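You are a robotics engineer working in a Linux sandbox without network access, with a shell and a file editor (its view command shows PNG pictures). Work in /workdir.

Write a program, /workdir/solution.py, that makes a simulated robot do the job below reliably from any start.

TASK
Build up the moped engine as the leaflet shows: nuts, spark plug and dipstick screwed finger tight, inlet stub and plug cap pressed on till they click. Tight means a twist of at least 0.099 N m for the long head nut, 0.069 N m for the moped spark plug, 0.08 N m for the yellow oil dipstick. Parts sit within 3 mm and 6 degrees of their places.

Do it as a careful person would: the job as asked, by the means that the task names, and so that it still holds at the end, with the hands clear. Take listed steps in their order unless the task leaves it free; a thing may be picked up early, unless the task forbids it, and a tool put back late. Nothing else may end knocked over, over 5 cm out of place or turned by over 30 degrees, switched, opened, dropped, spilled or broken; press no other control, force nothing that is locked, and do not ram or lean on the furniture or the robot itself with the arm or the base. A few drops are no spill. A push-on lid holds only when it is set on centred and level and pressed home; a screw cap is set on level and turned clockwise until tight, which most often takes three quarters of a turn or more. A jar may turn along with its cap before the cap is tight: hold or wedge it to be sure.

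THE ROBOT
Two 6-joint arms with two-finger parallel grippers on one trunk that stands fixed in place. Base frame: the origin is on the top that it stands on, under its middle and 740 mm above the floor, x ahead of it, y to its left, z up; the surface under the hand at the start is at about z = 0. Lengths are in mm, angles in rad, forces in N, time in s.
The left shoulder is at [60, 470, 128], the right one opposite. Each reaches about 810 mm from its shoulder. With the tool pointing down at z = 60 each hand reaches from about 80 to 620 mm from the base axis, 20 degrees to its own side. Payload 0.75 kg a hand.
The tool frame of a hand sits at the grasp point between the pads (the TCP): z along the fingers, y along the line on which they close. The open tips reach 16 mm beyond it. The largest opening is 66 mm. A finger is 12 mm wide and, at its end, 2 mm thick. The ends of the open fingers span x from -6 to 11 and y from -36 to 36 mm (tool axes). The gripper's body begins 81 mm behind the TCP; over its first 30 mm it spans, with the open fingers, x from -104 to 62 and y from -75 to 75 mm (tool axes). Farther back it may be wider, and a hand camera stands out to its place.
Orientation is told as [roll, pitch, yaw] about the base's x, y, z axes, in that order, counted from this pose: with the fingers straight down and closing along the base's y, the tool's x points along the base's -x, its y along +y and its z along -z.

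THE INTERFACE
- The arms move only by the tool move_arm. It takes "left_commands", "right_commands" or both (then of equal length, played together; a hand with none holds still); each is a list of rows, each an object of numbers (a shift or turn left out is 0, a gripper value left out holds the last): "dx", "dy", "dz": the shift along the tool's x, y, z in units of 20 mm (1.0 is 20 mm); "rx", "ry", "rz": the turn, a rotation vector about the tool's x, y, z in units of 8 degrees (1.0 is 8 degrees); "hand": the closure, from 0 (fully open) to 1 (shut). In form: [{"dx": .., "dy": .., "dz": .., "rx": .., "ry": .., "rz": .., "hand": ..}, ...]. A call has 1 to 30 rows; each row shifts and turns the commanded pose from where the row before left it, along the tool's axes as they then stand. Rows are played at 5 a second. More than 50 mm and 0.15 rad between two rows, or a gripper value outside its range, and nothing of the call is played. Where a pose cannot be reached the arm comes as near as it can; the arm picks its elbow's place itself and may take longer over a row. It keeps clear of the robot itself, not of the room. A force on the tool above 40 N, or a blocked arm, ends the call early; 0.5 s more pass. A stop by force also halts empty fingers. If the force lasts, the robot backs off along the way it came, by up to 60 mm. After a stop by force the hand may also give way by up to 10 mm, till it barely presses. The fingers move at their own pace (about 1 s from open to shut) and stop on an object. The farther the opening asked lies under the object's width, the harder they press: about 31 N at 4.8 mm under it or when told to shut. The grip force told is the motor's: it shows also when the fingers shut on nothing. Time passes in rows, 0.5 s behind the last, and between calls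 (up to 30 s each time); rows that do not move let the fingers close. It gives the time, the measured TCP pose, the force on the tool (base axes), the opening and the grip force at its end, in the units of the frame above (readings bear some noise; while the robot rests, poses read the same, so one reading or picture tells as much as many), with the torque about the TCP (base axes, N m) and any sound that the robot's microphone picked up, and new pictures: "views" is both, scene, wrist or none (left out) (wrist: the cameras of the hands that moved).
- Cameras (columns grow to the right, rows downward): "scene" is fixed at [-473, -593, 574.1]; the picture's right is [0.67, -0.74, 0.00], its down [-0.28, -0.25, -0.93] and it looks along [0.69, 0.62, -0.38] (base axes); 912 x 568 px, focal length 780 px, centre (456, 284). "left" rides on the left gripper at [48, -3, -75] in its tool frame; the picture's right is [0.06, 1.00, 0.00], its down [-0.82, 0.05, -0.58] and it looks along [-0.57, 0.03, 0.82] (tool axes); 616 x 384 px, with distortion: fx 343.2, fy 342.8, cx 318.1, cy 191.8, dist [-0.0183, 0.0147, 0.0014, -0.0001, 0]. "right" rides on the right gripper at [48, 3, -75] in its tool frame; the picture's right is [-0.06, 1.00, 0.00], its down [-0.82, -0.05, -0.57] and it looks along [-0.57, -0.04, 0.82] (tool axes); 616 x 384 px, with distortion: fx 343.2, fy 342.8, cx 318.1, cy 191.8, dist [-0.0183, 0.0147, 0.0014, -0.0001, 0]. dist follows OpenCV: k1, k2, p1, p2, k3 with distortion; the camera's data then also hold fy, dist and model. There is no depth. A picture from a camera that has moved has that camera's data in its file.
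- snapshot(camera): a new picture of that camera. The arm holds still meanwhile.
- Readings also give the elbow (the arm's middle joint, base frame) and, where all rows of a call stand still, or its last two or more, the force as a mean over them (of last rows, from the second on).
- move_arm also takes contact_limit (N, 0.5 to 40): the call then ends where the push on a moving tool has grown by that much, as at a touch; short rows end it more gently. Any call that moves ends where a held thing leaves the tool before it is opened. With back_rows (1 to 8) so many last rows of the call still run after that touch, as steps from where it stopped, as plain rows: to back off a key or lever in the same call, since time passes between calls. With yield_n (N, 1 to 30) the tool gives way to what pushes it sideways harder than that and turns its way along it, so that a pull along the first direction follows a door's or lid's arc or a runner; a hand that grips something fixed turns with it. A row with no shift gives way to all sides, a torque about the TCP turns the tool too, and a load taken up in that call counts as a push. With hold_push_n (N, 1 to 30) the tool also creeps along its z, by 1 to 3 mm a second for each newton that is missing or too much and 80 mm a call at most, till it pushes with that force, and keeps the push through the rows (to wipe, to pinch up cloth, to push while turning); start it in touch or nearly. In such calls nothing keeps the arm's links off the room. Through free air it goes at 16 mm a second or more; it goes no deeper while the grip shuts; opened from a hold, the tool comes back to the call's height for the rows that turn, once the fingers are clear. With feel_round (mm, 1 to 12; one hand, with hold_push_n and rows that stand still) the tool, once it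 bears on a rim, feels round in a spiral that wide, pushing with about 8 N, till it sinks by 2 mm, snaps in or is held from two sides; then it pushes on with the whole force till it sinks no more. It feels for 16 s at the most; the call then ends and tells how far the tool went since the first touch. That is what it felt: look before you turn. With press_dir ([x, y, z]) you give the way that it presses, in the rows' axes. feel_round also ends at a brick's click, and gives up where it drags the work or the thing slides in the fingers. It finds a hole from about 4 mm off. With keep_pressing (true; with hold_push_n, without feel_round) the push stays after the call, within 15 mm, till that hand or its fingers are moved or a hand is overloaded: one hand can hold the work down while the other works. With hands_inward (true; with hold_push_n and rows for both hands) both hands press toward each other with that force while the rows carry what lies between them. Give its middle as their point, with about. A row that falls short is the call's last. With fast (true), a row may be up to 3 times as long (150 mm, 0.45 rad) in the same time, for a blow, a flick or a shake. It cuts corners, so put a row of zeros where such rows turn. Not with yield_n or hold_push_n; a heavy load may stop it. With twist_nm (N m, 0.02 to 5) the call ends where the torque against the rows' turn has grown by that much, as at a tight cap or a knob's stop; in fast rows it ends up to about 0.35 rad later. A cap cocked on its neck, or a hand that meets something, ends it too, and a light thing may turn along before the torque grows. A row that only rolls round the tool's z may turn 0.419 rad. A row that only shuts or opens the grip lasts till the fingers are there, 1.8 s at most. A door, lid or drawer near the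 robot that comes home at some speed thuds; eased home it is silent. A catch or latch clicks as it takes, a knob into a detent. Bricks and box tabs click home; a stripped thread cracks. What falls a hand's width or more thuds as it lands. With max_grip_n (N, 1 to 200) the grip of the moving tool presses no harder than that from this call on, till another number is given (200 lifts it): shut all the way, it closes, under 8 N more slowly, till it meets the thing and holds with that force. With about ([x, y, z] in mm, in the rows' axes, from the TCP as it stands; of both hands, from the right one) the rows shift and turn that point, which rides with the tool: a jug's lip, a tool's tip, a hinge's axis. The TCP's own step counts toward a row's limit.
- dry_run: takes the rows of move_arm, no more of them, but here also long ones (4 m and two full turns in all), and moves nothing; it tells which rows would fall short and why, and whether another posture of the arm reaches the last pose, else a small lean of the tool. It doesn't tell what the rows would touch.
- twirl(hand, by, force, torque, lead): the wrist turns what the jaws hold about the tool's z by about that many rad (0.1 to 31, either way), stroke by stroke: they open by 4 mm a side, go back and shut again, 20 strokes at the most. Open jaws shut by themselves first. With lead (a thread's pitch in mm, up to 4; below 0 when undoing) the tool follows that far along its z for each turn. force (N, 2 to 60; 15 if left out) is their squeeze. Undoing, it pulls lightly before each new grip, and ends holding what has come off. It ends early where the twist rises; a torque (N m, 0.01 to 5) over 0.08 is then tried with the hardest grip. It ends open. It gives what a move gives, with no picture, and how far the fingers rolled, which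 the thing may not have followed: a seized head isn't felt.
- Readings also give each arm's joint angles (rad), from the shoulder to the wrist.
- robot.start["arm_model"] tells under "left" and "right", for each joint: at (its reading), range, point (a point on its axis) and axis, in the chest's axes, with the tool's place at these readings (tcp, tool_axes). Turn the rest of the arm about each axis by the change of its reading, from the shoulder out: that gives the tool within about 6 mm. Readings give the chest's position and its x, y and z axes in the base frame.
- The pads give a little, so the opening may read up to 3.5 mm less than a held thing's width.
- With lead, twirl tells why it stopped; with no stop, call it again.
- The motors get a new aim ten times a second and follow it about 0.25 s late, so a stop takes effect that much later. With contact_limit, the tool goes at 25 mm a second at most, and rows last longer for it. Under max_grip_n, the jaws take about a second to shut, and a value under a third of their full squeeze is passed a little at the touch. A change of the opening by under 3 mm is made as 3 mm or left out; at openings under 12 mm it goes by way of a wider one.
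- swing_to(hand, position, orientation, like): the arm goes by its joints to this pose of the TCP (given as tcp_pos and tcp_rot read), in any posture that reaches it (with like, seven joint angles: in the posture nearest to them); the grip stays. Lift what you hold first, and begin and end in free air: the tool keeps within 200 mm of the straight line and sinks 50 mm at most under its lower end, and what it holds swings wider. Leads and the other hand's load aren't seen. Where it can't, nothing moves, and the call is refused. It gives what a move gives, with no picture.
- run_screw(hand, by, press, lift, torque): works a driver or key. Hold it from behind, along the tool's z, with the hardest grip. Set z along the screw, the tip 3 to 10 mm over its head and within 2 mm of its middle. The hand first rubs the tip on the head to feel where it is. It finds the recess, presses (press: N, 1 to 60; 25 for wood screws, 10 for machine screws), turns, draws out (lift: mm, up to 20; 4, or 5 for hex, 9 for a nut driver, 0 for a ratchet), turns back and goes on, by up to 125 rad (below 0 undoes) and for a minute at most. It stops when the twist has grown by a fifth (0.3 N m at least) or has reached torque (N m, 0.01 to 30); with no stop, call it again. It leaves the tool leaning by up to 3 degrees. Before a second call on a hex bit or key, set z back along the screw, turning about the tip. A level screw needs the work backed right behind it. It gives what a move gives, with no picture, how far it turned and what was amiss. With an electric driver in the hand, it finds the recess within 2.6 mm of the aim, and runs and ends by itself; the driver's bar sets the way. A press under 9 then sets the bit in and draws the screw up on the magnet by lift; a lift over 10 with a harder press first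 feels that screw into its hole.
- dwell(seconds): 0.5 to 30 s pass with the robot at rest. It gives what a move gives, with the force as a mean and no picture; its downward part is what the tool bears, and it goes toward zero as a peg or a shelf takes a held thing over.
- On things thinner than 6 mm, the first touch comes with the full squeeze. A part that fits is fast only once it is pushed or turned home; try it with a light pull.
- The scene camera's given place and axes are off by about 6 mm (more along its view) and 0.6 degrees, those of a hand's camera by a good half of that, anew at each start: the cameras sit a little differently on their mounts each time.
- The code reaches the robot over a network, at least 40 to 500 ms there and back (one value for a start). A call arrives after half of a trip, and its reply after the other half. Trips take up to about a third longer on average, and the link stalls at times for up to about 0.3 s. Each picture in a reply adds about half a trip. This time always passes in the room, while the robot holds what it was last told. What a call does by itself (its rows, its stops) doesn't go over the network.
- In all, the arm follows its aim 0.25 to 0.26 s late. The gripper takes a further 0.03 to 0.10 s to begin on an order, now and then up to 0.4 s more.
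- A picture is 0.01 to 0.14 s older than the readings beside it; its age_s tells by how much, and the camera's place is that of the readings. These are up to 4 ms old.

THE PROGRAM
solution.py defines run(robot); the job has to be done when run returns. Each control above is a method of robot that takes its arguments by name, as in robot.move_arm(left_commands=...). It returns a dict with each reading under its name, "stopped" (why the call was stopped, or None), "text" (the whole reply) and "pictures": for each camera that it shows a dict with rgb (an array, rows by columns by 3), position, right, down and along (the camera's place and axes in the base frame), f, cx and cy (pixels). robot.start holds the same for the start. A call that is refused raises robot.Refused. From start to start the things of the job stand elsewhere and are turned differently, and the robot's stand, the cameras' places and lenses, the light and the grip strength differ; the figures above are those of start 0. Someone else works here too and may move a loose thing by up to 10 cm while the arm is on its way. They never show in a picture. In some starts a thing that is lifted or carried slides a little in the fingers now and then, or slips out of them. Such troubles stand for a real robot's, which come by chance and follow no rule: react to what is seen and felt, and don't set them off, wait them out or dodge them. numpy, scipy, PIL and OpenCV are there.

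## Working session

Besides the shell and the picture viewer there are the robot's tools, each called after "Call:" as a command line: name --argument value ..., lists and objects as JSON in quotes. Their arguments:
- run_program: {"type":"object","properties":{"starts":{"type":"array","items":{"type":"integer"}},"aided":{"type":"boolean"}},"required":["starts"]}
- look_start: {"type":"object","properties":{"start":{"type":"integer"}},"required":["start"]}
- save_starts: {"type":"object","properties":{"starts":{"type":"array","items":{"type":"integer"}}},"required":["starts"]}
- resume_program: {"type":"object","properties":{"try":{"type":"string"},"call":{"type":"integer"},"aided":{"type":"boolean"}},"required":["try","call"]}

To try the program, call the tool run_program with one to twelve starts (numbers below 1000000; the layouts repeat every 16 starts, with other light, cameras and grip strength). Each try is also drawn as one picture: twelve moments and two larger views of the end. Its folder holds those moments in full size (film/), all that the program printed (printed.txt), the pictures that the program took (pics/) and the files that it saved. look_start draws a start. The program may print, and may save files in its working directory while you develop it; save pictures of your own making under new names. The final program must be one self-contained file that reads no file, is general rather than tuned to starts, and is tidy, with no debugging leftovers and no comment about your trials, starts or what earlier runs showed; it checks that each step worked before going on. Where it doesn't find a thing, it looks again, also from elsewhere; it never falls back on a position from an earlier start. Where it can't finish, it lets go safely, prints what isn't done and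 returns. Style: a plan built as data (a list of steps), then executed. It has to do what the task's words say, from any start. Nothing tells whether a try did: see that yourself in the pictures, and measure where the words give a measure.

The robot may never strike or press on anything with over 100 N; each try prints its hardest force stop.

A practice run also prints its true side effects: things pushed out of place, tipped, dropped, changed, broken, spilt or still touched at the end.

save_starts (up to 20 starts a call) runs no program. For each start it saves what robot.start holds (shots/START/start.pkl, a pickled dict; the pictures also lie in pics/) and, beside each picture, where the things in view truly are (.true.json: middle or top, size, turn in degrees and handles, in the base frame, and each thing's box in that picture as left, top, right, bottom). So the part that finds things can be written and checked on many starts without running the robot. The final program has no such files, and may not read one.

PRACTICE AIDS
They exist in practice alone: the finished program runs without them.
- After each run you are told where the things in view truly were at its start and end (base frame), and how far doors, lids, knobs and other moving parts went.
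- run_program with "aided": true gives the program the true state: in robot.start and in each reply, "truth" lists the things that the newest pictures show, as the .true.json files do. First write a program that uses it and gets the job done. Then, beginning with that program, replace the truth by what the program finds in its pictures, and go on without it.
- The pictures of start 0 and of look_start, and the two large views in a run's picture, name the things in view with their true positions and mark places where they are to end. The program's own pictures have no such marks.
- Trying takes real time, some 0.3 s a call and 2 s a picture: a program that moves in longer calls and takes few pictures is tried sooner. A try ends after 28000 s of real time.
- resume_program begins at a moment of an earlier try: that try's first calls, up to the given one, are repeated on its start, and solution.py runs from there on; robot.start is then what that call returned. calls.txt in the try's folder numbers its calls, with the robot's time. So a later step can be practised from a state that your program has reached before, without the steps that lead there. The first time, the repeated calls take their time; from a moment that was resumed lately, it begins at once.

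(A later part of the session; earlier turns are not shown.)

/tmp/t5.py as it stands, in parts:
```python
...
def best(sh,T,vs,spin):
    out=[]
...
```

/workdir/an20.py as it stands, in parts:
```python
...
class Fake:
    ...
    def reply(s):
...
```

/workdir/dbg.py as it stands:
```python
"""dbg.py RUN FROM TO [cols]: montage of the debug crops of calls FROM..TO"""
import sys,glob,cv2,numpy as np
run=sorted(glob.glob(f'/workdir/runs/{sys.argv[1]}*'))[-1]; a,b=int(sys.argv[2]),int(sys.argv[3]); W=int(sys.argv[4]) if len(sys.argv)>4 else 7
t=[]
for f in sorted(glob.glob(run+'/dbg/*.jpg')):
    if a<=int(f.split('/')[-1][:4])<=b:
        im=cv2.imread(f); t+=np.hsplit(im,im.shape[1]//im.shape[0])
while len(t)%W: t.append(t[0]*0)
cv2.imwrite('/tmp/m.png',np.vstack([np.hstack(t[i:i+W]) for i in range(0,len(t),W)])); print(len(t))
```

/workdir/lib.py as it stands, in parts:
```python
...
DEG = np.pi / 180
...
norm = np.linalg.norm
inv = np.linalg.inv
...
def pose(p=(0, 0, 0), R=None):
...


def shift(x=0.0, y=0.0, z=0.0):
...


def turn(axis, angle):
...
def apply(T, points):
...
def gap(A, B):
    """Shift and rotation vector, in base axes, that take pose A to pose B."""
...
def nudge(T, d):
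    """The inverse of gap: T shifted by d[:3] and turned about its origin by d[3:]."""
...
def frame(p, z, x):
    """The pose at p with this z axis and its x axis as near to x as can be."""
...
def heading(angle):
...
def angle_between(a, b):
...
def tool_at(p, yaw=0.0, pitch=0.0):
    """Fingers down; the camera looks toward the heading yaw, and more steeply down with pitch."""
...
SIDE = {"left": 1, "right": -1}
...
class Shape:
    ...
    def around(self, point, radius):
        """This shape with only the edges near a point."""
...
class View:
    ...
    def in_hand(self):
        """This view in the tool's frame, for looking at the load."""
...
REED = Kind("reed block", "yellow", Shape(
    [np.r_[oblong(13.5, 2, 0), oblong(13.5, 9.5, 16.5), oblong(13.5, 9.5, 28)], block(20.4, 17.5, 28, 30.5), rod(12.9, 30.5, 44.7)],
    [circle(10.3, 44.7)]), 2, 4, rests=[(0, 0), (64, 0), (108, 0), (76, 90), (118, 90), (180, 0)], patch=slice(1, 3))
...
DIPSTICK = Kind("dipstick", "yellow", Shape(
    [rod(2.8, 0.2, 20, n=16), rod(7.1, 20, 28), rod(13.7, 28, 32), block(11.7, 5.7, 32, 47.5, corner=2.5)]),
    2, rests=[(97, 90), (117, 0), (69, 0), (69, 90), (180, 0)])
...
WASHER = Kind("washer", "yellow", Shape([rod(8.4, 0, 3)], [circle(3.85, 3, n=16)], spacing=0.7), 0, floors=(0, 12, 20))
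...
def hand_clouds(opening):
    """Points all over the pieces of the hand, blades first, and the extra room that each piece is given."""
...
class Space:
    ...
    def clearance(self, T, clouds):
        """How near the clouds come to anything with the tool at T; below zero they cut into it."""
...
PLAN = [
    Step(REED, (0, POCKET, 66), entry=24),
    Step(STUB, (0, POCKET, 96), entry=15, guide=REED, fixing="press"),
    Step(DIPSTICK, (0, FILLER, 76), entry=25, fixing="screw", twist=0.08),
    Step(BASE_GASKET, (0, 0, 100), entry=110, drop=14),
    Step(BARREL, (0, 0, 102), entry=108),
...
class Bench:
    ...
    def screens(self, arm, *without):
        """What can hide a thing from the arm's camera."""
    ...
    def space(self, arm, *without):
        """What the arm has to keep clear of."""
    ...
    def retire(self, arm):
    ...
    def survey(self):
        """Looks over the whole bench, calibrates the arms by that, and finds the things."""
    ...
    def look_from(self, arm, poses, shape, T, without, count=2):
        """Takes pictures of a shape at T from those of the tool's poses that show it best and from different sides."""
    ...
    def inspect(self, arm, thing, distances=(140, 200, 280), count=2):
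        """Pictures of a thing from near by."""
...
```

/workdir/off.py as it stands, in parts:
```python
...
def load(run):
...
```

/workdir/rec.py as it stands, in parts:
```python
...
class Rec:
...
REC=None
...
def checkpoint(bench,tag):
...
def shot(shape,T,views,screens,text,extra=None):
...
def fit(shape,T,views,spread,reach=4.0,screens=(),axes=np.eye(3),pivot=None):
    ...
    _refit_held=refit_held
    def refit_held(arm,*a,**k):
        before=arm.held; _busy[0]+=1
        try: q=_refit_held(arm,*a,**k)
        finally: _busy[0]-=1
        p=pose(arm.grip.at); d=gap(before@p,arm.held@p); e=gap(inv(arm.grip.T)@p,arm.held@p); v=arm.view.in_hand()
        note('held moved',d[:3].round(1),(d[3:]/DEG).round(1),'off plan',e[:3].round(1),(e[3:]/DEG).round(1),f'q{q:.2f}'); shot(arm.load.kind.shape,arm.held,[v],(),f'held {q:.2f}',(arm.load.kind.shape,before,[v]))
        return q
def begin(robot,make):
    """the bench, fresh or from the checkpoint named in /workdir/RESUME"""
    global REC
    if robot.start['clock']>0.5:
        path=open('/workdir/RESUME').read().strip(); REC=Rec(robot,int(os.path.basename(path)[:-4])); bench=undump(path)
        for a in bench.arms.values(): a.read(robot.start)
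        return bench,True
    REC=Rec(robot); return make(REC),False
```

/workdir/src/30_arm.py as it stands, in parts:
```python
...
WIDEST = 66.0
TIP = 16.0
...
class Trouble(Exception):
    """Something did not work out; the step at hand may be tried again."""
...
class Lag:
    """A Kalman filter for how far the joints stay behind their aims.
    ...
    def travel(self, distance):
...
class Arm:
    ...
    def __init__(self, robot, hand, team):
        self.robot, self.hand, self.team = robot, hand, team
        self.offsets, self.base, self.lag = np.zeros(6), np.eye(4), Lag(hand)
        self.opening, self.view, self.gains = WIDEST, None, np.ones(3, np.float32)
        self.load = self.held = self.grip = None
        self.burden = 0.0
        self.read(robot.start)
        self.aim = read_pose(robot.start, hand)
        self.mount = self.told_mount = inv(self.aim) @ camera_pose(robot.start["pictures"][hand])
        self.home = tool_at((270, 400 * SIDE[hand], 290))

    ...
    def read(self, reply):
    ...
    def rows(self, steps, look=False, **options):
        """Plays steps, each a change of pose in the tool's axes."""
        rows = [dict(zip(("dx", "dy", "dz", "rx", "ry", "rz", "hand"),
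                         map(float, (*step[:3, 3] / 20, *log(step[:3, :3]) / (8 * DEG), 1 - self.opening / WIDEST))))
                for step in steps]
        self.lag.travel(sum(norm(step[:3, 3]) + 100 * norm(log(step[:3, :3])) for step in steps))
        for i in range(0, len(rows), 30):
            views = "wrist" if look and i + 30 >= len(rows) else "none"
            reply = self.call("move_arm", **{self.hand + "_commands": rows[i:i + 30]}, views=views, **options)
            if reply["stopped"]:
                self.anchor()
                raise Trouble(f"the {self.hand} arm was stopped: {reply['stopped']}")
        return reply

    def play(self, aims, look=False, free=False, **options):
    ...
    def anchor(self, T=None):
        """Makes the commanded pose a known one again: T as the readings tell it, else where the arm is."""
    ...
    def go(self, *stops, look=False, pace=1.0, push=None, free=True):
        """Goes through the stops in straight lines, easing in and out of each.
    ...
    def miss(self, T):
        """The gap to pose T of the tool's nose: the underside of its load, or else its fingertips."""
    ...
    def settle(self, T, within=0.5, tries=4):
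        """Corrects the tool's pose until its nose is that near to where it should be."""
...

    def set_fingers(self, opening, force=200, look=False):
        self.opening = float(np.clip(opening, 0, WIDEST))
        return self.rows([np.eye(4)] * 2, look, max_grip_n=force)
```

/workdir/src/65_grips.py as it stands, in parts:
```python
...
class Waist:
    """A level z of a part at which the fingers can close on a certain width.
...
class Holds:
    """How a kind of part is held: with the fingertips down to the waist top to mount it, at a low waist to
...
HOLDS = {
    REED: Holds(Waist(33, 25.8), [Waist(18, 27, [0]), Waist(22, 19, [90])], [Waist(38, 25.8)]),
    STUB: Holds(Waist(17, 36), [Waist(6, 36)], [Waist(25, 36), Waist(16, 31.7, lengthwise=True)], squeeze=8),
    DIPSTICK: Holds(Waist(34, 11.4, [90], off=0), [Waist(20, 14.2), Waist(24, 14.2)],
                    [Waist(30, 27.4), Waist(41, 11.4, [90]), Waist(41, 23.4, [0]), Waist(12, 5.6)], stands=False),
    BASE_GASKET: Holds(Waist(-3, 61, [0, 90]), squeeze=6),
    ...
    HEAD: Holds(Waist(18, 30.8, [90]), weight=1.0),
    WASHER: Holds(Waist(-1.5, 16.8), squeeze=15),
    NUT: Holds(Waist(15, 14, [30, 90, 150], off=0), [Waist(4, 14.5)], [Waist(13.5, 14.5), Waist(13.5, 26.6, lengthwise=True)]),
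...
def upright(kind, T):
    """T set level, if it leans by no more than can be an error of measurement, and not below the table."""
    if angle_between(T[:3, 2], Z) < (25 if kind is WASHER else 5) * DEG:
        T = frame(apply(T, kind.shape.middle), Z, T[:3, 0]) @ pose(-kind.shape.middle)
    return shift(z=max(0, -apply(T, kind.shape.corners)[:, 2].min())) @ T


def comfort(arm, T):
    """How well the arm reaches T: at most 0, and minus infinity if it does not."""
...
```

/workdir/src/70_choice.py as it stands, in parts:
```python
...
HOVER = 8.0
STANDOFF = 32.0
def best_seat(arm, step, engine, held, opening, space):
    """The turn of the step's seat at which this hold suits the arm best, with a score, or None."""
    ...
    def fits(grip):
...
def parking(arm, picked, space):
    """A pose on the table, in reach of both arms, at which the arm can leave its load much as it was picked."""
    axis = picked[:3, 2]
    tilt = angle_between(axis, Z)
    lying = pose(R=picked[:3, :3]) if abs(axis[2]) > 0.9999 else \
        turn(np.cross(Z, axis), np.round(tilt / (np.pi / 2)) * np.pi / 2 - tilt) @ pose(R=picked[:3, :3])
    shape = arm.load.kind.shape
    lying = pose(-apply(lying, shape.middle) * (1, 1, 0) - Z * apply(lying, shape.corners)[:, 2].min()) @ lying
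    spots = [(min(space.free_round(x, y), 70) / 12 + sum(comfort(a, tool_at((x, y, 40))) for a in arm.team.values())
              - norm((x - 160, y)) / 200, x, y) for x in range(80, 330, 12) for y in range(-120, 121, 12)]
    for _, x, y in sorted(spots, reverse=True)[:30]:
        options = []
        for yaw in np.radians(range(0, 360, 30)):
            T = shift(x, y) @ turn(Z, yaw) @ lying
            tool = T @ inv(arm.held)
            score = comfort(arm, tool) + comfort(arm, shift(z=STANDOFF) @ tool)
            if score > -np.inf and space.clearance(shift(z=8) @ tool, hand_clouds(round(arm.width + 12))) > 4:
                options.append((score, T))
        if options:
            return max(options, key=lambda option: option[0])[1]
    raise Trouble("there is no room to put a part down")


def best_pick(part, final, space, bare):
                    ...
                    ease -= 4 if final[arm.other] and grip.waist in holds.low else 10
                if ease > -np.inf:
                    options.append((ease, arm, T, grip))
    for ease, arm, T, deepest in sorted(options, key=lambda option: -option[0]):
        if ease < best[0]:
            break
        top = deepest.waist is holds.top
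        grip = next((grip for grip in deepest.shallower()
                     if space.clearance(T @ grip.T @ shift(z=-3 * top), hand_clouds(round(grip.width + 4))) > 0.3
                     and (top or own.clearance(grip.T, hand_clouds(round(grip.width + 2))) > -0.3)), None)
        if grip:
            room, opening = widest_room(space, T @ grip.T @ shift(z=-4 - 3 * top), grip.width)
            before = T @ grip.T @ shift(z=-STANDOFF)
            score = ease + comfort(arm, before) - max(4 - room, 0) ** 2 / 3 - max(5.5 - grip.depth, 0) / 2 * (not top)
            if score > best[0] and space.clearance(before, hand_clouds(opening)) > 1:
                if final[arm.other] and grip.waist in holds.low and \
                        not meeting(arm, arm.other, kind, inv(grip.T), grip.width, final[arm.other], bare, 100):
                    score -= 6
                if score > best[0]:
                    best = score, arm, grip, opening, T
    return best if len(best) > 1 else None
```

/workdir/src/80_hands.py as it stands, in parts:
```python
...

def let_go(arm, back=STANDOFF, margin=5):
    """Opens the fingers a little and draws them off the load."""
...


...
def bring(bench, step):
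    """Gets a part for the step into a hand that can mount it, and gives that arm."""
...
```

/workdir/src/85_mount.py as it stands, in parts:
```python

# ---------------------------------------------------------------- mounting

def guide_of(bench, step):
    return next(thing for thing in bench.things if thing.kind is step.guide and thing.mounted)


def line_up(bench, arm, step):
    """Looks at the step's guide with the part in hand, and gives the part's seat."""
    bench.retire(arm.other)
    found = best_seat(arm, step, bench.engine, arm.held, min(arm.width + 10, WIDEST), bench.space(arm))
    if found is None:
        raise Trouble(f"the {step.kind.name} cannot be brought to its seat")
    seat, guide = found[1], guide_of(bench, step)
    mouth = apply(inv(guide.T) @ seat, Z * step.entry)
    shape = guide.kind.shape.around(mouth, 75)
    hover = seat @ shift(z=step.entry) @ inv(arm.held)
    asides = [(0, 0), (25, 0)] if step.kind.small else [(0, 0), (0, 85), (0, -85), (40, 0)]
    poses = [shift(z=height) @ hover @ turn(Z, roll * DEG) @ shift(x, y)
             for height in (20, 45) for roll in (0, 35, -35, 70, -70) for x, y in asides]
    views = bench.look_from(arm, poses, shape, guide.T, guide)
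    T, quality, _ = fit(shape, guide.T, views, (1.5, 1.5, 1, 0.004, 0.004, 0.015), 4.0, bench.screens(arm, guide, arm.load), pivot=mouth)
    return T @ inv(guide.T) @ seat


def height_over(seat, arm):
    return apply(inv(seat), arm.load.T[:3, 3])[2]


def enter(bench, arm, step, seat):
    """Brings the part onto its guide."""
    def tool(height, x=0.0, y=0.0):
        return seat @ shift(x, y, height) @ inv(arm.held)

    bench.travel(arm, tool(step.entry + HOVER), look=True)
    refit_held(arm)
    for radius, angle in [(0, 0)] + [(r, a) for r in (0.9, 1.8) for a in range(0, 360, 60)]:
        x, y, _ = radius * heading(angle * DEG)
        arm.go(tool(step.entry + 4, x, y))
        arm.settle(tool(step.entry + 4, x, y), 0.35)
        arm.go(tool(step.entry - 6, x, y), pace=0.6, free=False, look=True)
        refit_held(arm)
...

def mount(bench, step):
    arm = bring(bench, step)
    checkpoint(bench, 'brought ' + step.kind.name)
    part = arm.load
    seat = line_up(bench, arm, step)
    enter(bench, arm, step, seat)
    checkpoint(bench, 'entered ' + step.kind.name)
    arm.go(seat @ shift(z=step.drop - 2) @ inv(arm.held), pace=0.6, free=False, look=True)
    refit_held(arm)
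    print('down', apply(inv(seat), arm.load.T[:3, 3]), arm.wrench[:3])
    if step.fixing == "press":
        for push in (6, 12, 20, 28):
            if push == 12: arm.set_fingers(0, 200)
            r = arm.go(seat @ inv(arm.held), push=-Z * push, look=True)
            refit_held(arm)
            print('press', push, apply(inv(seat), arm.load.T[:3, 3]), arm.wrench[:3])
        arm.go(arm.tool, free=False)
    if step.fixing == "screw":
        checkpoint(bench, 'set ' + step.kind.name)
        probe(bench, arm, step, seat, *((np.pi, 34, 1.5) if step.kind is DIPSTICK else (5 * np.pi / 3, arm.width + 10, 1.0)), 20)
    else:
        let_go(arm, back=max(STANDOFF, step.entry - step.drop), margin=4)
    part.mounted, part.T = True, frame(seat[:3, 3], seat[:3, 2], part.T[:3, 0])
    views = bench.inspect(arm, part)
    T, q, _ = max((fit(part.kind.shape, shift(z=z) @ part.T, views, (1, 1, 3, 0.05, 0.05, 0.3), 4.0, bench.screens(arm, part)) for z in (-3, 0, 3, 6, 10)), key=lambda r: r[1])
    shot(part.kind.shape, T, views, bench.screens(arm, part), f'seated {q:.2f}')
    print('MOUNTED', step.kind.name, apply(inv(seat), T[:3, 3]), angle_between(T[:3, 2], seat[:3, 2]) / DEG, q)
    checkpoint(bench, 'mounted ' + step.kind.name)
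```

```bash
cd /workdir; python3 - <<'E'
import re
def sub(path,a,b,n=1):
    s=open(path).read(); assert s.count(a)>=1,(path,a); open(path,'w').write(s.replace(a,b) if n==0 else s.replace(a,b,n))
sub('src/30_arm.py','''                self.anchor()
                raise Trouble(f"the {self.hand} arm was stopped: {reply['stopped']}")
''','''                self.anchor()
                if "twist_nm" not in options or "torque" not in reply["stopped"]:
                    raise Trouble(f"the {self.hand} arm was stopped: {reply['stopped']}")
''')
sub('src/30_arm.py','''    def set_fingers(''','''    def roll(self, angle, advance=0.0, **options):
        """Turns the wrist alone, clockwise as it looks, while the tool advances along its z."""
        count = int(abs(angle) / 0.41) + 1
        self.aim = self.aim @ shift(z=advance) @ turn(Z, angle)
        return self.rows([shift(z=advance / count) @ turn(Z, angle / count)] * count, **options)

    def set_fingers(''')
sub('src/30_arm.py','self.load = self.held = self.grip = None\n        self.burden = 0.0','self.load = self.grip = self.grasped = self.held = None\n        self.burden = self.match = 0.0')
sub('src/65_grips.py','WASHER: Holds(Waist(-1.5, 16.8), squeeze=15)','WASHER: Holds(Waist(-3, 16.8))')
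sub('src/65_grips.py','(25 if kind is WASHER else 5)','(12 if kind is WASHER else 5)')
sub('src/70_choice.py','shift(z=-3 * top), hand','shift(z=-4.5 * top), hand')
sub('src/70_choice.py','shift(z=-4 - 3 * top)','shift(z=-4 - 4 * top)')
sub('src/70_choice.py','''            if score > best[0] and space.clearance(before, hand_clouds(opening)) > 1:
''','''            if grip.waist.z < 0 and space.clearance(T @ grip.T, hand_clouds(round(grip.width))) < 2:
                score -= 2
            if score > best[0] and space.clearance(before, hand_clouds(opening)) > 1:
''')
sub('src/70_choice.py','''sum(comfort(a, tool_at((x, y, 40))) for a in arm.team.values())
              - norm((x - 160, y)) / 200''','''sum(comfort(a, tool_at((x, y, 40))) for a in arm.team.values())
              - norm((x - 160, y + 30 * SIDE[arm.hand])) / 100''')

s=open('src/80_hands.py').read()
a=s.index('def refit_held'); b=s.index('def let_go')
s=s[:a]+'''def refit_held(arm):
    """Finds from the arm's last picture how its load sits in the fingers, and tells how well that fits."""
    kind, pivot, view = arm.load.kind, pose(arm.grip.at), arm.view.in_hand()
    axes = frame(Z, Y, arm.grasped[:3, 2])[:3, [1, 2, 0]]
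    spread = (1.5, 0.4, 1.0, 0.03, 0.08, 0.2 if kind.turns == 6 or arm.grip.waist.round else 0.03)

    def best_fit(starts):
        return max((fit(kind.shape, T, [view], spread, 5.0, axes=axes, pivot=arm.grip.at)[:2] for T in starts), key=lambda r: r[1])

    T, quality = best_fit(arm.grasped @ turn(Z, spin * DEG) for spin in ((0, 20, 40) if kind.turns == 6 else (0,)))
    if quality < max(0.85 * arm.match, 0.45):
        slid, better = best_fit(nudge(T @ pivot, np.array([x, 0, z, 0, tilt, 0])) @ inv(pivot)
                                for x in (-4, 0, 4) for z in (-4, 0, 4) for tilt in (-0.5, -0.25, 0, 0.25, 0.5))
        if better > quality + 0.07:
            T, quality = arm.grasped, _ = slid, better
    arm.held, arm.load.T, arm.match = T, arm.tool @ T, quality
    return quality


def close_on(arm, part, T, grip):
    """Goes in to a part at pose T, shuts the fingers on it, and gives its pose in the hand."""
    goal = T @ grip.T
    arm.go(goal @ shift(z=-grip.depth - 10))
    arm.settle(goal @ shift(z=-grip.depth - 10), 0.9, 2)
    arm.go(goal, free=False)
    opening, on_table = arm.opening, apply(goal, Z * TIP)[2] < -1
    if apply(inv(goal), arm.tool[:3, 3])[2] > -4 - 3 * (grip.waist.z < 0):
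        arm.set_fingers(0, HOLDS[part.kind].squeeze)
        if grip.width - 7 < arm.width < grip.width + 2.5:
            pivot, planned = pose(grip.at), inv(grip.T)
            off = gap(planned @ pivot, inv(arm.tool) @ T @ pivot) * (1, 0, 1, 0, 1, 0)
            if on_table and grip.waist.z < 0:
                off[2] = -grip.waist.z
            return nudge(planned @ pivot, off) @ inv(pivot)
        arm.set_fingers(opening)
    arm.go(goal @ shift(z=-STANDOFF), free=False)
    raise Trouble(f"the fingers missed the {part.kind.name}")


def hold(arm, part, grip, held):
    arm.load, arm.grip, arm.burden, arm.match = part, grip, HOLDS[part.kind].weight, 0.0
    arm.held = arm.grasped = held
    part.T = arm.tool @ held


'''+s[b:]
open('src/80_hands.py','w').write(s)

open('src/85_mount.py','w').write('''

# ---------------------------------------------------------------- mounting

def guide_of(bench, step):
    return next(thing for thing in bench.things if thing.kind is step.guide and thing.mounted)


def line_up(bench, arm, step):
    """Looks at the step's guide with the part in hand, and gives the part's seat."""
    bench.retire(arm.other)
    found = best_seat(arm, step, bench.engine, arm.held, min(arm.width + 10, WIDEST), bench.space(arm))
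    if found is None:
        raise Trouble(f"the {step.kind.name} cannot be brought to its seat")
    seat, guide = found[1], guide_of(bench, step)
    mouth = apply(inv(guide.T) @ seat, Z * step.entry)
    shape = guide.kind.shape.around(mouth, 30 if step.kind.small else 75)
    hover = seat @ shift(z=step.entry) @ inv(arm.held)
    asides = [(15, 0), (30, 0)] if step.kind.small else [(0, 0), (0, 85), (0, -85), (40, 0)]
    poses = [shift(z=height) @ hover @ turn(Z, roll * DEG) @ shift(x, y)
             for height in (16, 40) for roll in (0, 35, -35, 70, -70) for x, y in asides]
    views = bench.look_from(arm, poses, shape, guide.T, guide, 3 if step.kind.small else 2)
    T, quality, _ = fit(shape, guide.T, views, (1.5, 1.5, 1, 0.004, 0.004, 0.015), 6.0, bench.screens(arm, guide, arm.load), pivot=mouth)
    return T @ inv(guide.T) @ seat


def height_over(seat, arm):
    return apply(inv(seat), arm.load.T[:3, 3])[2]


def enter(bench, arm, step, seat):
    """Brings the part onto its guide; where it bears on the rim, it is led round in circles until it sinks."""
    def tool(height, aside=0.0):
        return seat @ pose(Z * (step.entry + height) + aside) @ inv(arm.held)

    bench.travel(arm, tool(HOVER), look=True)
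    refit_held(arm)
    arm.go(tool(4))
    arm.settle(tool(4), 0.6)
    print('settled', arm.miss(tool(4))[:3])
    for radius in (0, 1.5, 3):
        angles = np.radians(range(0, 420, 60)) if radius else []
        arm.go(*(tool(-7, radius * heading(a)) for a in angles), tool(-7), pace=1 if radius else 0.6, free=False, look=True)
        refit_held(arm)
        print('enter', radius, apply(inv(seat), arm.load.T[:3, 3]) - Z * step.entry, arm.wrench[:3])
        if height_over(seat, arm) < step.entry - 3.5:
            return
    arm.go(shift(z=HOVER + 4) @ arm.tool, free=False)
    raise Trouble(f"the {step.kind.name} does not go in")
''')
sub('rec.py',"for a in bench.arms.values(): a.read(robot.start)","""for a in bench.arms.values():
            a.read(robot.start)
            if not hasattr(a.lag,'doubt') or len(a.lag.value)!=18: a.lag=Lag(a.hand)
            if not hasattr(a,'match'): a.match=0.0; a.grasped=a.held""")
open('exp/e9.py','w').write('''
def mount(bench, step):
    arm = bring(bench, step)
    checkpoint(bench, 'brought ' + step.kind.name)
    part = arm.load
    seat = line_up(bench, arm, step)
    enter(bench, arm, step, seat)
    checkpoint(bench, 'entered ' + step.kind.name)
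    arm.go(seat @ shift(z=step.drop - 2) @ inv(arm.held), pace=0.6, free=False, look=True)
    refit_held(arm)
    print('down', apply(inv(seat), arm.load.T[:3, 3]), arm.wrench[:3])
    if step.fixing == "press":
        for push in (6, 12, 20, 28):
            r = arm.go(seat @ inv(arm.held), push=-Z * push, look=True)
            refit_held(arm)
            print('press', push, apply(inv(seat), arm.load.T[:3, 3]), arm.wrench[:3], r.get('heard'))
        arm.go(arm.tool, free=False)
    if step.fixing == "screw":
        checkpoint(bench, 'set ' + step.kind.name)
        probe(bench, arm, step, seat, *((np.pi, 34, 1.5) if step.kind is DIPSTICK else (5 * np.pi / 3, arm.width + 10, 1.0)), 20)
    else:
        let_go(arm, back=max(STANDOFF, step.entry - step.drop), margin=4)
    part.mounted, part.T = True, frame(seat[:3, 3], seat[:3, 2], part.T[:3, 0])
    views = bench.inspect(arm, part)
    T, q, _ = max((fit(part.kind.shape, shift(z=z) @ part.T, views, (1, 1, 3, 0.05, 0.05, 0.3), 4.0, bench.screens(arm, part)) for z in (-3, 0, 3, 6, 10)), key=lambda r: r[1])
    shot(part.kind.shape, T, views, bench.screens(arm, part), f'seated {q:.2f}')
    print('MOUNTED', step.kind.name, apply(inv(seat), T[:3, 3]), angle_between(T[:3, 2], seat[:3, 2]) / DEG, q)
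    checkpoint(bench, 'mounted ' + step.kind.name)
def probe(b,arm,step,seat,stroke,opening,pitch,count=12):
    total=0
    def show(tag):
        print(tag,REC.n,f'{total:.2f} q5={arm.q[5]:.3f}',apply(inv(seat)@arm.tool,held[:3,3]).round(1),arm.wrench[:3],arm.wrench[3:].round(3).tolist(),arm.width,REC.last.get('heard',''))
    part=arm.load; held=arm.held
    show('start')
    h=apply(inv(seat),arm.tool[:3,3])[2]
    def at(h): return frame(apply(seat,Z*h),-seat[:3,2],arm.tool[:3,0])
    arm.go(at(h),push=-3*Z); show('push')
    first=min(stroke,2.7-arm.q[5]); arm.roll(first); total+=first; show('turn')
    h=apply(inv(seat),arm.tool[:3,3])[2]
    for k in range(count):
        arm.go(at(h),free=False); arm.load=None
        arm.set_fingers(opening)
        arm.roll(-min(stroke,(arm.q[5]+2.85)//(np.pi/3)*np.pi/3))
        arm.go(at(h),look=True)
        T,q,_=max((fit(part.kind.shape,shift(z=z)@arm.tool@held,[arm.view],(.5,.5,2,.02,.02,.2),4.0,b.screens(arm,part)) for z in (-3,0,3)),key=lambda r:r[1])
        print('   seen',apply(inv(seat),T[:3,3]),round(q,2)); shot(part.kind.shape,T,[arm.view],b.screens(arm,part),f'{q:.2f}')
        arm.set_fingers(0)
        a=min(stroke,2.9-arm.q[5])
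        if arm.roll(a,pitch*a/2/np.pi,twist_nm=0.12)['stopped']:
            show('stopped')
            for j in range(6):
                arm.roll(0.012); show('more')
                if arm.wrench[5]>0.3: break
            break
        total+=a; h-=pitch*a/2/np.pi; show('turn')
    arm.go(at(h),free=False); arm.set_fingers(opening); arm.load=None
    arm.go(arm.tool@shift(z=-30),look=True,free=False)
def run(robot):
    b,resumed=begin(robot,Bench)
    if not resumed: b.survey(); checkpoint(b,'survey')
    for t in b.things:
        if t.mounted and t.kind is REED: t.T=b.engine.T@PLAN[0].seat
    done=sum(t.mounted for t in b.things)-1
    for step in PLAN[done:12]:
        print('==',step.kind.name,REC.n,REC.last.get('clock'))
        for k in range(2):
            try: mount(b,step); break
            except Trouble as e: print('TROUBLE',REC.n,e)
        else: return
''')
E
python3 build.py exp/e9.py; echo /workdir/runs/016_start1/ck/216.pkl > RESUME
```

```text
(no output)
```

Call:
resume_program --try "016_start1" --call 216

```text
start 1: the program ran to its end; ended at 841 s after 90 calls; force stops 0; side effects: w washer3 is still touched; picture: runs/024_start1/film.png
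truly, at the start (base frame, mm): green base gasket middle [349.0, 432.0, 25.0], turned -84.0 degrees; cylinder barrel middle [150.0, 224.0, 35.0], turned 47.0 degrees; copper head gasket middle [458.0, 443.0, 25.0], turned -84.0 degrees; cylinder head middle [324.0, 265.0, 18.0], turned -65.0 degrees; thick head washer middle [225.0, -152.0, 22.0], turned -90.0 degrees; thick head washer middle [225.0, -192.0, 22.0], turned -90.0 degrees; thick head washer middle [225.0, -232.0, 22.0], turned -90.0 degrees; thick head washer middle [225.0, -272.0, 22.0], turned -90.0 degrees; reed valve block middle [134.0, -90.0, 23.0], turned 28.0 degrees; long head nut middle [146.0, 121.0, 7.0], turned 104.0 degrees; long head nut middle [125.0, 57.0, 7.0], turned 137.0 degrees; long head nut middle [315.0, -317.0, 19.0], turned 85.0 degrees; long head nut middle [154.0, -13.0, 7.0], turned -129.0 degrees; black inlet stub middle [172.0, -244.0, 16.0], turned -81.0 degrees; yellow oil dipstick middle [406.0, -79.0, 24.0], turned -9.0 degrees; moped spark plug middle [381.0, -240.0, 64.0], turned -90.0 degrees
truly, at the end (base frame, mm): cylinder barrel middle [295.0, 95.0, 137.0], turned 89.0 degrees; cylinder head middle [295.0, 104.0, 191.0], turned -90.0 degrees; thick head washer middle [323.0, 77.0, 197.0], turned -145.0 degrees; thick head washer middle [267.0, 77.0, 197.0], turned -143.0 degrees; thick head washer middle [226.0, -271.0, 55.0], turned -88.0 degrees; reed valve block middle [295.0, 21.0, 89.0], turned -90.0 degrees; long head nut middle [146.0, 121.0, 7.0], turned 104.0 degrees; long head nut middle [125.0, 57.0, 7.0], turned 137.0 degrees; long head nut middle [315.0, -317.0, 19.0], turned 85.0 degrees; long head nut middle [154.0, -13.0, 7.0], turned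 -129.0 degrees; black inlet stub middle [295.0, 21.0, 112.0], turned 128.0 degrees; yellow oil dipstick middle [295.0, -41.0, 104.0], turned 46.0 degrees; moped spark plug middle [381.0, -240.0, 64.0], turned -90.0 degrees; red plug cap middle [401.0, -115.0, 10.0], turned -107.0 degrees; engine parts board middle [305.0, -240.0, 21.0], turned -90.0 degrees; brass float middle [302.0, -445.0, 38.0], turned -90.0 degrees
== washer 216 640.2
settled [-1.13  0.8  -0.32]
enter 0 [ 0.93 -0.08 -3.46] [ 2.1 -2.9  1.8]
enter 1.5 [ 0.9  -0.25 -5.72] [ 2.8 -3.7  2.1]
down [0.58 0.02 1.39] [-1.4  0.2  0.3]
MOUNTED washer [ 0.13  0.2  -1.34] 0.25732807695338433 0.7849867643189531
== washer 255 729.6
settled [ 1.1  -1.53  2.34]
enter 0 [ 0.59  0.18 -2.54] [ 0.6 -4.5  1.2]
enter 1.5 [ 1.09 -0.08 -4.55] [ 0.8 -2.3  0.1]
down [0.93 0.06 2.39] [-2.3  4.3 -2.2]
MOUNTED washer [ 0.02 -0.14 -0.92] 0.055740083914286295 0.7430590311775149
== washer 295 817.5
TROUBLE 306 there is no room to put a part down
TROUBLE 306 there is no room to put a part down
```

```bash
cd /workdir; cut -c1-200 runs/024_start1/log.txt | sed -n 1,75p; tail -22 runs/024_start1/log.txt | cut -c1-200; python3 dbg.py 024 216 310 8
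```

```text
217 643.8 move_arm left 13 {'views': 'none'} [272.6, 386.3, 291.5] [2.3, -1.1, 1.7] [-0.03, -0.02, -0.07] 39.8 0.1 
218 647.7 move_arm right 15 {'views': 'wrist'} [228.7, -163.1, 83.0] [-0.8, -2.8, 0.4] [-0.04, 0.03, -0.02] 59.4 0.1 
219 652.3 move_arm right 19 {'views': 'wrist'} [239.8, -160.0, 82.9] [-1.7, -2.9, 0.0] [0.01, -0.03, -0.03] 59.4 0.0 
220 654.2 move_arm right 2 {'views': 'none', 'max_grip_n': 200} [239.5, -160.3, 83.0] [-1.6, -0.8, -0.3] [-0.03, -0.01, -0.03] 28.6 0.0 
221 658.3 move_arm right 17 {'views': 'wrist'} [235.4, -152.9, 63.5] [0.6, 1.0, 1.2] [-0.03, 0.02, 0.03] 28.6 0.2 
  # fit last_look moved [-0.2 -0.1 -0. ] [ 0.1  0.1 -0. ] q0.64 n265
222 659.8 move_arm right 3 {'views': 'none'} [234.4, -150.9, 48.1] [0.8, 0.3, 0.8] [-0.09, 0.01, 0.05] 28.6 0.1 
223 660.9 move_arm right 2 {'views': 'none'} [234.0, -152.2, 47.1] [0.4, 0.4, -0.4] [-0.04, 0.01, 0.06] 28.6 0.1 
224 662.1 move_arm right 3 {'views': 'none'} [233.8, -151.6, 34.1] [0.6, 0.4, 0.7] [-0.03, 0.0, 0.0] 28.6 0.1 
225 663.7 move_arm right 2 {'views': 'none', 'max_grip_n': 200} [233.7, -151.8, 33.6] [1.8, 1.0, 5.2] [-0.03, 0.02, -0.03] 14.8 29.0 
226 665.2 move_arm right 4 {'views': 'wrist'} [234.9, -152.0, 67.4] [-0.1, -1.6, -2.0] [0.03, -0.04, 0.01] 14.8 29.1 
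  # held moved [-0.3 -0.7 -0. ] [-0.1  2.2 -0.6] off plan [-0.5 -0.7  0.3] [-0.1  2.3 -0.6] q0.67
227 667.5 move_arm right 7 {'views': 'none'} [125.1, -97.0, 26.1] [-0.6, -2.9, -0.4] [-0.03, 0.03, 0.04] 14.8 29.0 
228 668.6 move_arm right 2 {'views': 'none'} [124.7, -98.0, 26.6] [-0.2, -1.6, -0.3] [0.01, 0.04, 0.04] 14.8 28.8 
229 670.1 move_arm right 4 {'views': 'none'} [123.4, -97.7, 17.8] [-0.3, -1.5, 10.6] [-0.12, 0.11, 0.0] 14.8 29.2 
230 671.5 move_arm right 2 {'views': 'none', 'max_grip_n': 200} [128.0, -99.6, 18.0] [2.0, -3.4, 12.5] [-0.17, 0.2, 0.04] 26.0 0.1 
231 673.0 move_arm right 4 {'views': 'none'} [124.2, -100.4, 51.3] [-0.8, -0.5, -1.6] [0.04, -0.02, 0.05] 26.9 0.1 
232 676.7 move_arm right 15 {'views': 'none'} [269.2, -415.4, 288.7] [-2.2, 0.4, -1.6] [0.02, -0.09, -0.04] 26.9 0.0 
233 682.4 move_arm left 24 {'views': 'wrist'} [116.1, -91.3, 77.1] [0.7, -0.2, 1.0] [0.04, 0.02, 0.02] 39.8 0.1 
234 685.6 move_arm left 12 {'views': 'wrist'} [98.0, -92.1, 74.5] [1.1, 3.8, -0.4] [0.02, -0.02, 0.0] 39.8 0.1 
235 687.2 move_arm left 2 {'views': 'none', 'max_grip_n': 200} [98.2, -92.6, 74.8] [0.4, 5.6, -0.7] [0.01, 0.01, -0.02] 28.8 0.1 
236 689.1 move_arm left 6 {'views': 'wrist'} [112.1, -109.0, 49.8] [-1.6, 7.0, -0.4] [0.01, -0.06, 0.01] 28.8 0.2 
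  # fit last_look moved [-0.4  0.7 -0.2] [-0.  -0.1  0. ] q0.70 n298
237 690.6 move_arm left 3 {'views': 'none'} [110.5, -109.2, 32.9] [1.0, -5.2, 0.2] [0.05, 0.03, -0.03] 28.8 0.1 
238 691.7 move_arm left 2 {'views': 'none'} [109.0, -108.2, 32.7] [0.7, -2.6, 0.8] [-0.01, -0.01, 0.0] 28.8 0.1 
239 693.0 move_arm left 3 {'views': 'none'} [109.0, -109.3, 20.9] [-1.1, -1.1, 9.1] [0.28, -0.03, 0.09] 29.1 0.3 
240 694.3 move_arm left 2 {'views': 'none', 'max_grip_n': 200} [109.5, -109.2, 20.8] [-0.5, -0.6, 8.7] [0.17, 0.0, 0.03] 15.7 28.3 
241 695.8 move_arm left 4 {'views': 'wrist'} [109.8, -109.7, 50.8] [0.4, 1.4, -1.7] [-0.04, 0.03, -0.03] 15.7 29.0 
  # held moved [-0.1  0.1  0.2] [ 0.2  3.1 -0.9] off plan [1.  0.1 3.2] [ 0.2  3.1 -0.9] q0.66
  # checkpoint 241 brought washer
  # fit line_up moved [0. 0. 0.] [0. 0. 0.] q0.00 n0
242 700.9 move_arm left 20 {'views': 'wrist'} [316.9, 66.4, 235.6] [2.7, -4.6, 1.0] [0.04, 0.02, 0.05] 15.7 28.8 
  # held moved [-0.   0.   0.3] [ 0.4 -4.4  3. ] off plan [0.9 0.1 3.5] [ 0.5 -1.3  2.1] q0.68
243 702.5 move_arm left 4 {'views': 'none'} [317.7, 66.7, 236.0] [-2.2, 4.5, -2.5] [-0.01, 0.05, -0.06] 15.7 29.0 
244 703.6 move_arm left 2 {'views': 'none'} [316.8, 66.7, 231.7] [1.0, -1.4, 1.6] [0.06, -0.03, 0.03] 15.7 29.2 
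245 704.8 move_arm left 2 {'views': 'none'} [316.6, 68.1, 238.0] [-1.9, 5.3, -3.1] [-0.02, -0.01, 0.04] 15.7 28.6 
246 705.9 move_arm left 2 {'views': 'none'} [318.1, 65.8, 238.2] [0.4, 1.2, 1.2] [0.01, 0.02, 0.01] 15.7 29.1 
247 707.0 move_arm left 2 {'views': 'none'} [318.2, 66.4, 234.0] [0.5, -1.6, 1.4] [0.03, 0.06, 0.01] 15.7 29.4 
248 708.5 move_arm left 4 {'views': 'wrist'} [317.6, 67.1, 226.2] [2.1, -2.9, 1.8] [0.04, 0.0, -0.03] 15.7 28.9 
  # held moved [ 0.2  0.  -0.5] [ 0.3  2.6 -1.4] off plan [1.1 0.2 3. ] [0.9 1.3 0.6] q0.64
249 711.3 move_arm left 10 {'views': 'wrist'} [317.3, 67.6, 224.2] [2.8, -3.7, 2.1] [0.04, 0.0, 0.02] 15.7 29.7 
  # held moved [-0.  -0.   0.1] [-0.2 -0.7 -0.2] off plan [1.1 0.1 3.1] [0.7 0.6 0.5] q0.63
  # checkpoint 249 entered washer
250 712.9 move_arm left 4 {'views': 'wrist'} [317.4, 68.0, 217.4] [-1.4, 0.2, 0.3] [-0.06, -0.01, -0.01] 15.7 28.7 
  # held moved [-0.1 -0.2  0.1] [-0.8  0.9 -0.8] off plan [ 0.9 -0.   3.1] [-0.1  1.5 -0.4] q0.50
251 714.8 move_arm left 2 {'views': 'none', 'max_grip_n': 200} [318.1, 68.1, 214.8] [0.6, -1.5, 0.1] [0.0, 0.0, 0.01] 24.6 0.0 
252 716.3 move_arm left 4 {'views': 'none'} [316.6, 69.9, 251.8] [-3.1, 4.1, -3.3] [-0.03, -0.04, 0.0] 24.6 0.1 
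253 720.1 move_arm left 15 {'views': 'wrist'} [304.9, 61.5, 267.6] [-1.7, 3.4, -1.8] [0.0, 0.06, -0.01] 24.6 0.0 
254 727.0 move_arm left 30 {'views': 'none'} [303.3, 67.1, 263.8] [2.2, -3.2, 1.1] [-0.04, 0.01, -0.07] 24.6 0.1 
255 729.6 move_arm left 9 {'views': 'wrist'} [304.0, 70.1, 262.3] [2.7, -3.0, 1.5] [0.0, 0.01, -0.04] 24.6 0.0 
  # checkpoint 255 mounted washer
256 732.8 move_arm left 11 {'views': 'none'} [271.1, 387.0, 289.8] [1.5, -1.0, 0.8] [0.04, 0.04, 0.03] 24.6 0.0 
257 735.6 move_arm right 10 {'views': 'wrist'} [251.7, -228.0, 80.3] [-1.9, -1.9, -0.9] [-0.07, -0.02, -0.05] 26.9 0.1 
258 740.5 move_arm right 20 {'views': 'wrist'} [236.0, -245.1, 83.0] [1.0, 2.1, -0.5] [-0.04, -0.01, -0.01] 26.9 0.0 
259 741.8 move_arm right 2 {'views': 'none', 'max_grip_n': 200} [236.4, -245.8, 83.1] [0.7, 0.5, -0.4] [0.02, -0.04, -0.01] 30.0 0.0 
260 744.7 move_arm right 11 {'views': 'wrist'} [235.7, -231.3, 66.3] [-0.9, -2.4, -0.1] [0.02, 0.01, 0.03] 30.0 0.1 
  # fit last_look moved [0.5 0.3 0.1] [ 0.1  0.1 -0. ] q0.58 n263
261 746.4 move_arm right 4 {'views': 'none'} [234.9, -231.6, 47.3] [0.4, 0.5, 1.0] [-0.03, 0.03, 0.05] 30.0 0.1 
262 747.5 move_arm right 2 {'views': 'none'} [234.2, -233.1, 45.7] [0.6, 0.3, 0.6] [0.0, 0.02, 0.0] 30.0 0.1 
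263 748.8 move_arm right 3 {'views': 'none'} [233.8, -232.7, 33.7] [0.8, 0.2, 1.1] [-0.03, 0.07, 0.03] 30.0 0.1 
264 750.1 move_arm right 2 {'views': 'none', 'max_grip_n': 200} [233.6, -232.8, 33.2] [1.6, -0.1, 5.3] [-0.01, 0.08, 0.01] 14.8 29.3 
265 751.6 move_arm right 4 {'views': 'wrist'} [234.1, -234.3, 66.4] [0.2, -1.0, -2.7] [0.02, -0.06, -0.04] 14.8 29.2 
  # held moved [-0.5 -0.7 -0.3] [-0.1  1.   1.5] off plan [-1.2 -0.7  0.5] [-0.1  1.   1.5] q0.62
266 754.1 move_arm right 8 {'views': 'none'} [122.1, -98.9, 28.4] [0.6, -4.3, 0.6] [0.01, 0.01, 0.05] 14.8 28.7 
267 755.3 move_arm right 2 {'views': 'none'} [122.7, -98.7, 28.3] [-0.5, -3.1, 0.6] [0.05, 0.0, 0.0] 14.8 28.7 
268 756.4 move_arm right 2 {'views': 'none'} [124.2, -98.9, 28.5] [-1.1, -2.9, -0.7] [0.01, 0.03, 0.02] 14.8 28.4 
269 757.9 move_arm right 4 {'views': 'none'} [124.8, -98.1, 17.8] [0.6, -2.0, 11.1] [-0.14, 0.13, 0.02] 14.8 29.3 
270 759.2 move_arm right 2 {'views': 'none', 'max_grip_n': 200} [129.8, -99.5, 17.8] [3.0, -3.0, 11.8] [-0.15, 0.19, 0.08] 26.3 0.1 
271 760.7 move_arm right 4 {'views': 'none'} [126.0, -98.7, 50.4] [0.8, -0.3, -2.2] [0.04, -0.03, 0.05] 26.9 0.0 
272 764.6 move_arm right 16 {'views': 'none'} [270.1, -414.4, 286.4] [-1.3, -0.8, -2.4] [0.0, -0.04, -0.08] 26.9 0.1 
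273 770.1 move_arm left 23 {'views': 'wrist'} [114.8, -87.8, 77.5] [0.1, 2.4, 1.7] [0.03, 0.04, -0.03] 24.6 0.0 
274 774.9 move_arm left 20 {'views': 'wrist'} [95.5, -99.9, 72.0] [0.3, 2.1, 0.9] [0.02, -0.04, -0.04] 24.6 0.0 
275 776.5 move_arm left 2 {'views': 'none', 'max_grip_n': 200} [95.6, -99.4, 72.0] [0.8, 4.9, 0.0] [0.0, 0.03, -0.03] 28.6 0.1 
276 778.9 move_arm left 8 {'views': 'wrist'} [113.8, -111.3, 52.7] [0.8, 1.8, 1.5] [0.05, 0.04, 0.02] 28.6 0.0 
  # fit last_look moved [-0.5  0.5 -0.2] [-0. -0. -0.] q0.69 n295
  # checkpoint 289 entered washer
290 802.6 move_arm left 5 {'views': 'wrist'} [260.1, 65.8, 217.8] [-2.3, 4.3, -2.2] [-0.05, 0.03, -0.01] 15.7 29.2 
  # held moved [-0.  -0.2 -0.2] [-1.   3.  -2.2] off plan [2.  0.  3.1] [ 0.   1.4 -0.6] q0.60
291 804.0 move_arm left 2 {'views': 'none', 'max_grip_n': 200} [261.2, 66.2, 217.7] [-1.3, 2.7, -1.0] [0.06, 0.05, -0.03] 24.6 0.0 
292 805.5 move_arm left 4 {'views': 'none'} [260.3, 64.4, 253.6] [-2.6, 4.5, -1.9] [-0.04, 0.0, 0.03] 24.6 0.1 
293 809.4 move_arm left 15 {'views': 'wrist'} [249.6, 59.4, 266.4] [0.1, 1.7, -0.1] [0.02, 0.02, 0.04] 24.6 0.0 
294 816.2 move_arm left 30 {'views': 'none'} [246.6, 77.6, 267.0] [1.8, -4.5, 1.7] [0.04, 0.01, -0.03] 24.6 0.1 
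295 817.5 move_arm left 3 {'views': 'wrist'} [245.9, 77.7, 267.2] [1.5, -2.9, 1.0] [0.02, 0.06, -0.05] 24.6 0.0 
  # checkpoint 295 mounted washer
296 820.8 move_arm left 11 {'views': 'none'} [271.6, 389.0, 290.0] [1.7, -0.9, 0.5] [0.02, -0.03, 0.05] 24.6 0.1 
297 823.5 move_arm right 9 {'views': 'wrist'} [250.2, -272.7, 82.5] [-1.0, -2.4, 0.2] [-0.02, 0.01, 0.01] 26.9 0.1 
298 828.3 move_arm right 20 {'views': 'wrist'} [236.2, -285.0, 82.4] [2.0, 1.9, -0.3] [-0.01, -0.03, -0.04] 26.9 0.1 
299 829.7 move_arm right 2 {'views': 'none', 'max_grip_n': 200} [236.2, -285.4, 82.4] [2.1, 2.1, -0.2] [0.03, 0.03, -0.03] 30.0 0.0 
300 832.7 move_arm right 11 {'views': 'wrist'} [235.1, -272.8, 64.4] [0.3, 0.4, 1.7] [0.02, 0.03, 0.07] 30.0 0.0 
  # fit last_look moved [ 0.3 -0.2  0.1] [ 0.1 -0.   0.1] q0.58 n282
301 834.1 move_arm right 3 {'views': 'none'} [235.3, -272.4, 46.4] [0.5, 0.4, 0.2] [-0.02, 0.02, 0.01] 30.0 0.1 
302 835.2 move_arm right 2 {'views': 'none'} [233.1, -275.0, 45.7] [0.3, -0.4, 1.0] [0.05, 0.01, 0.02] 30.0 0.0 
303 836.3 move_arm right 2 {'views': 'none'} [233.5, -273.0, 47.7] [2.2, 2.6, -0.9] [0.01, -0.01, -0.01] 30.0 0.0 
304 837.7 move_arm right 3 {'views': 'none'} [233.6, -272.8, 31.8] [0.7, 0.0, 0.9] [0.01, 0.04, 0.04] 30.0 0.2 
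305 839.2 move_arm right 2 {'views': 'none', 'max_grip_n': 200} [233.6, -272.8, 31.5] [1.0, 1.4, 6.0] [-0.03, 0.06, 0.03] 14.8 28.9 
306 840.7 move_arm right 4 {'views': 'wrist'} [235.2, -273.1, 65.2] [-0.3, 0.1, -2.5] [-0.01, -0.02, 0.05] 14.8 29.5 
  # held moved [-0.6 -0.8 -0.2] [-0.4  1.7 -1.1] off plan [-0.4 -0.8 -1.4] [-0.4  1.7 -1.1] q0.65
24
```

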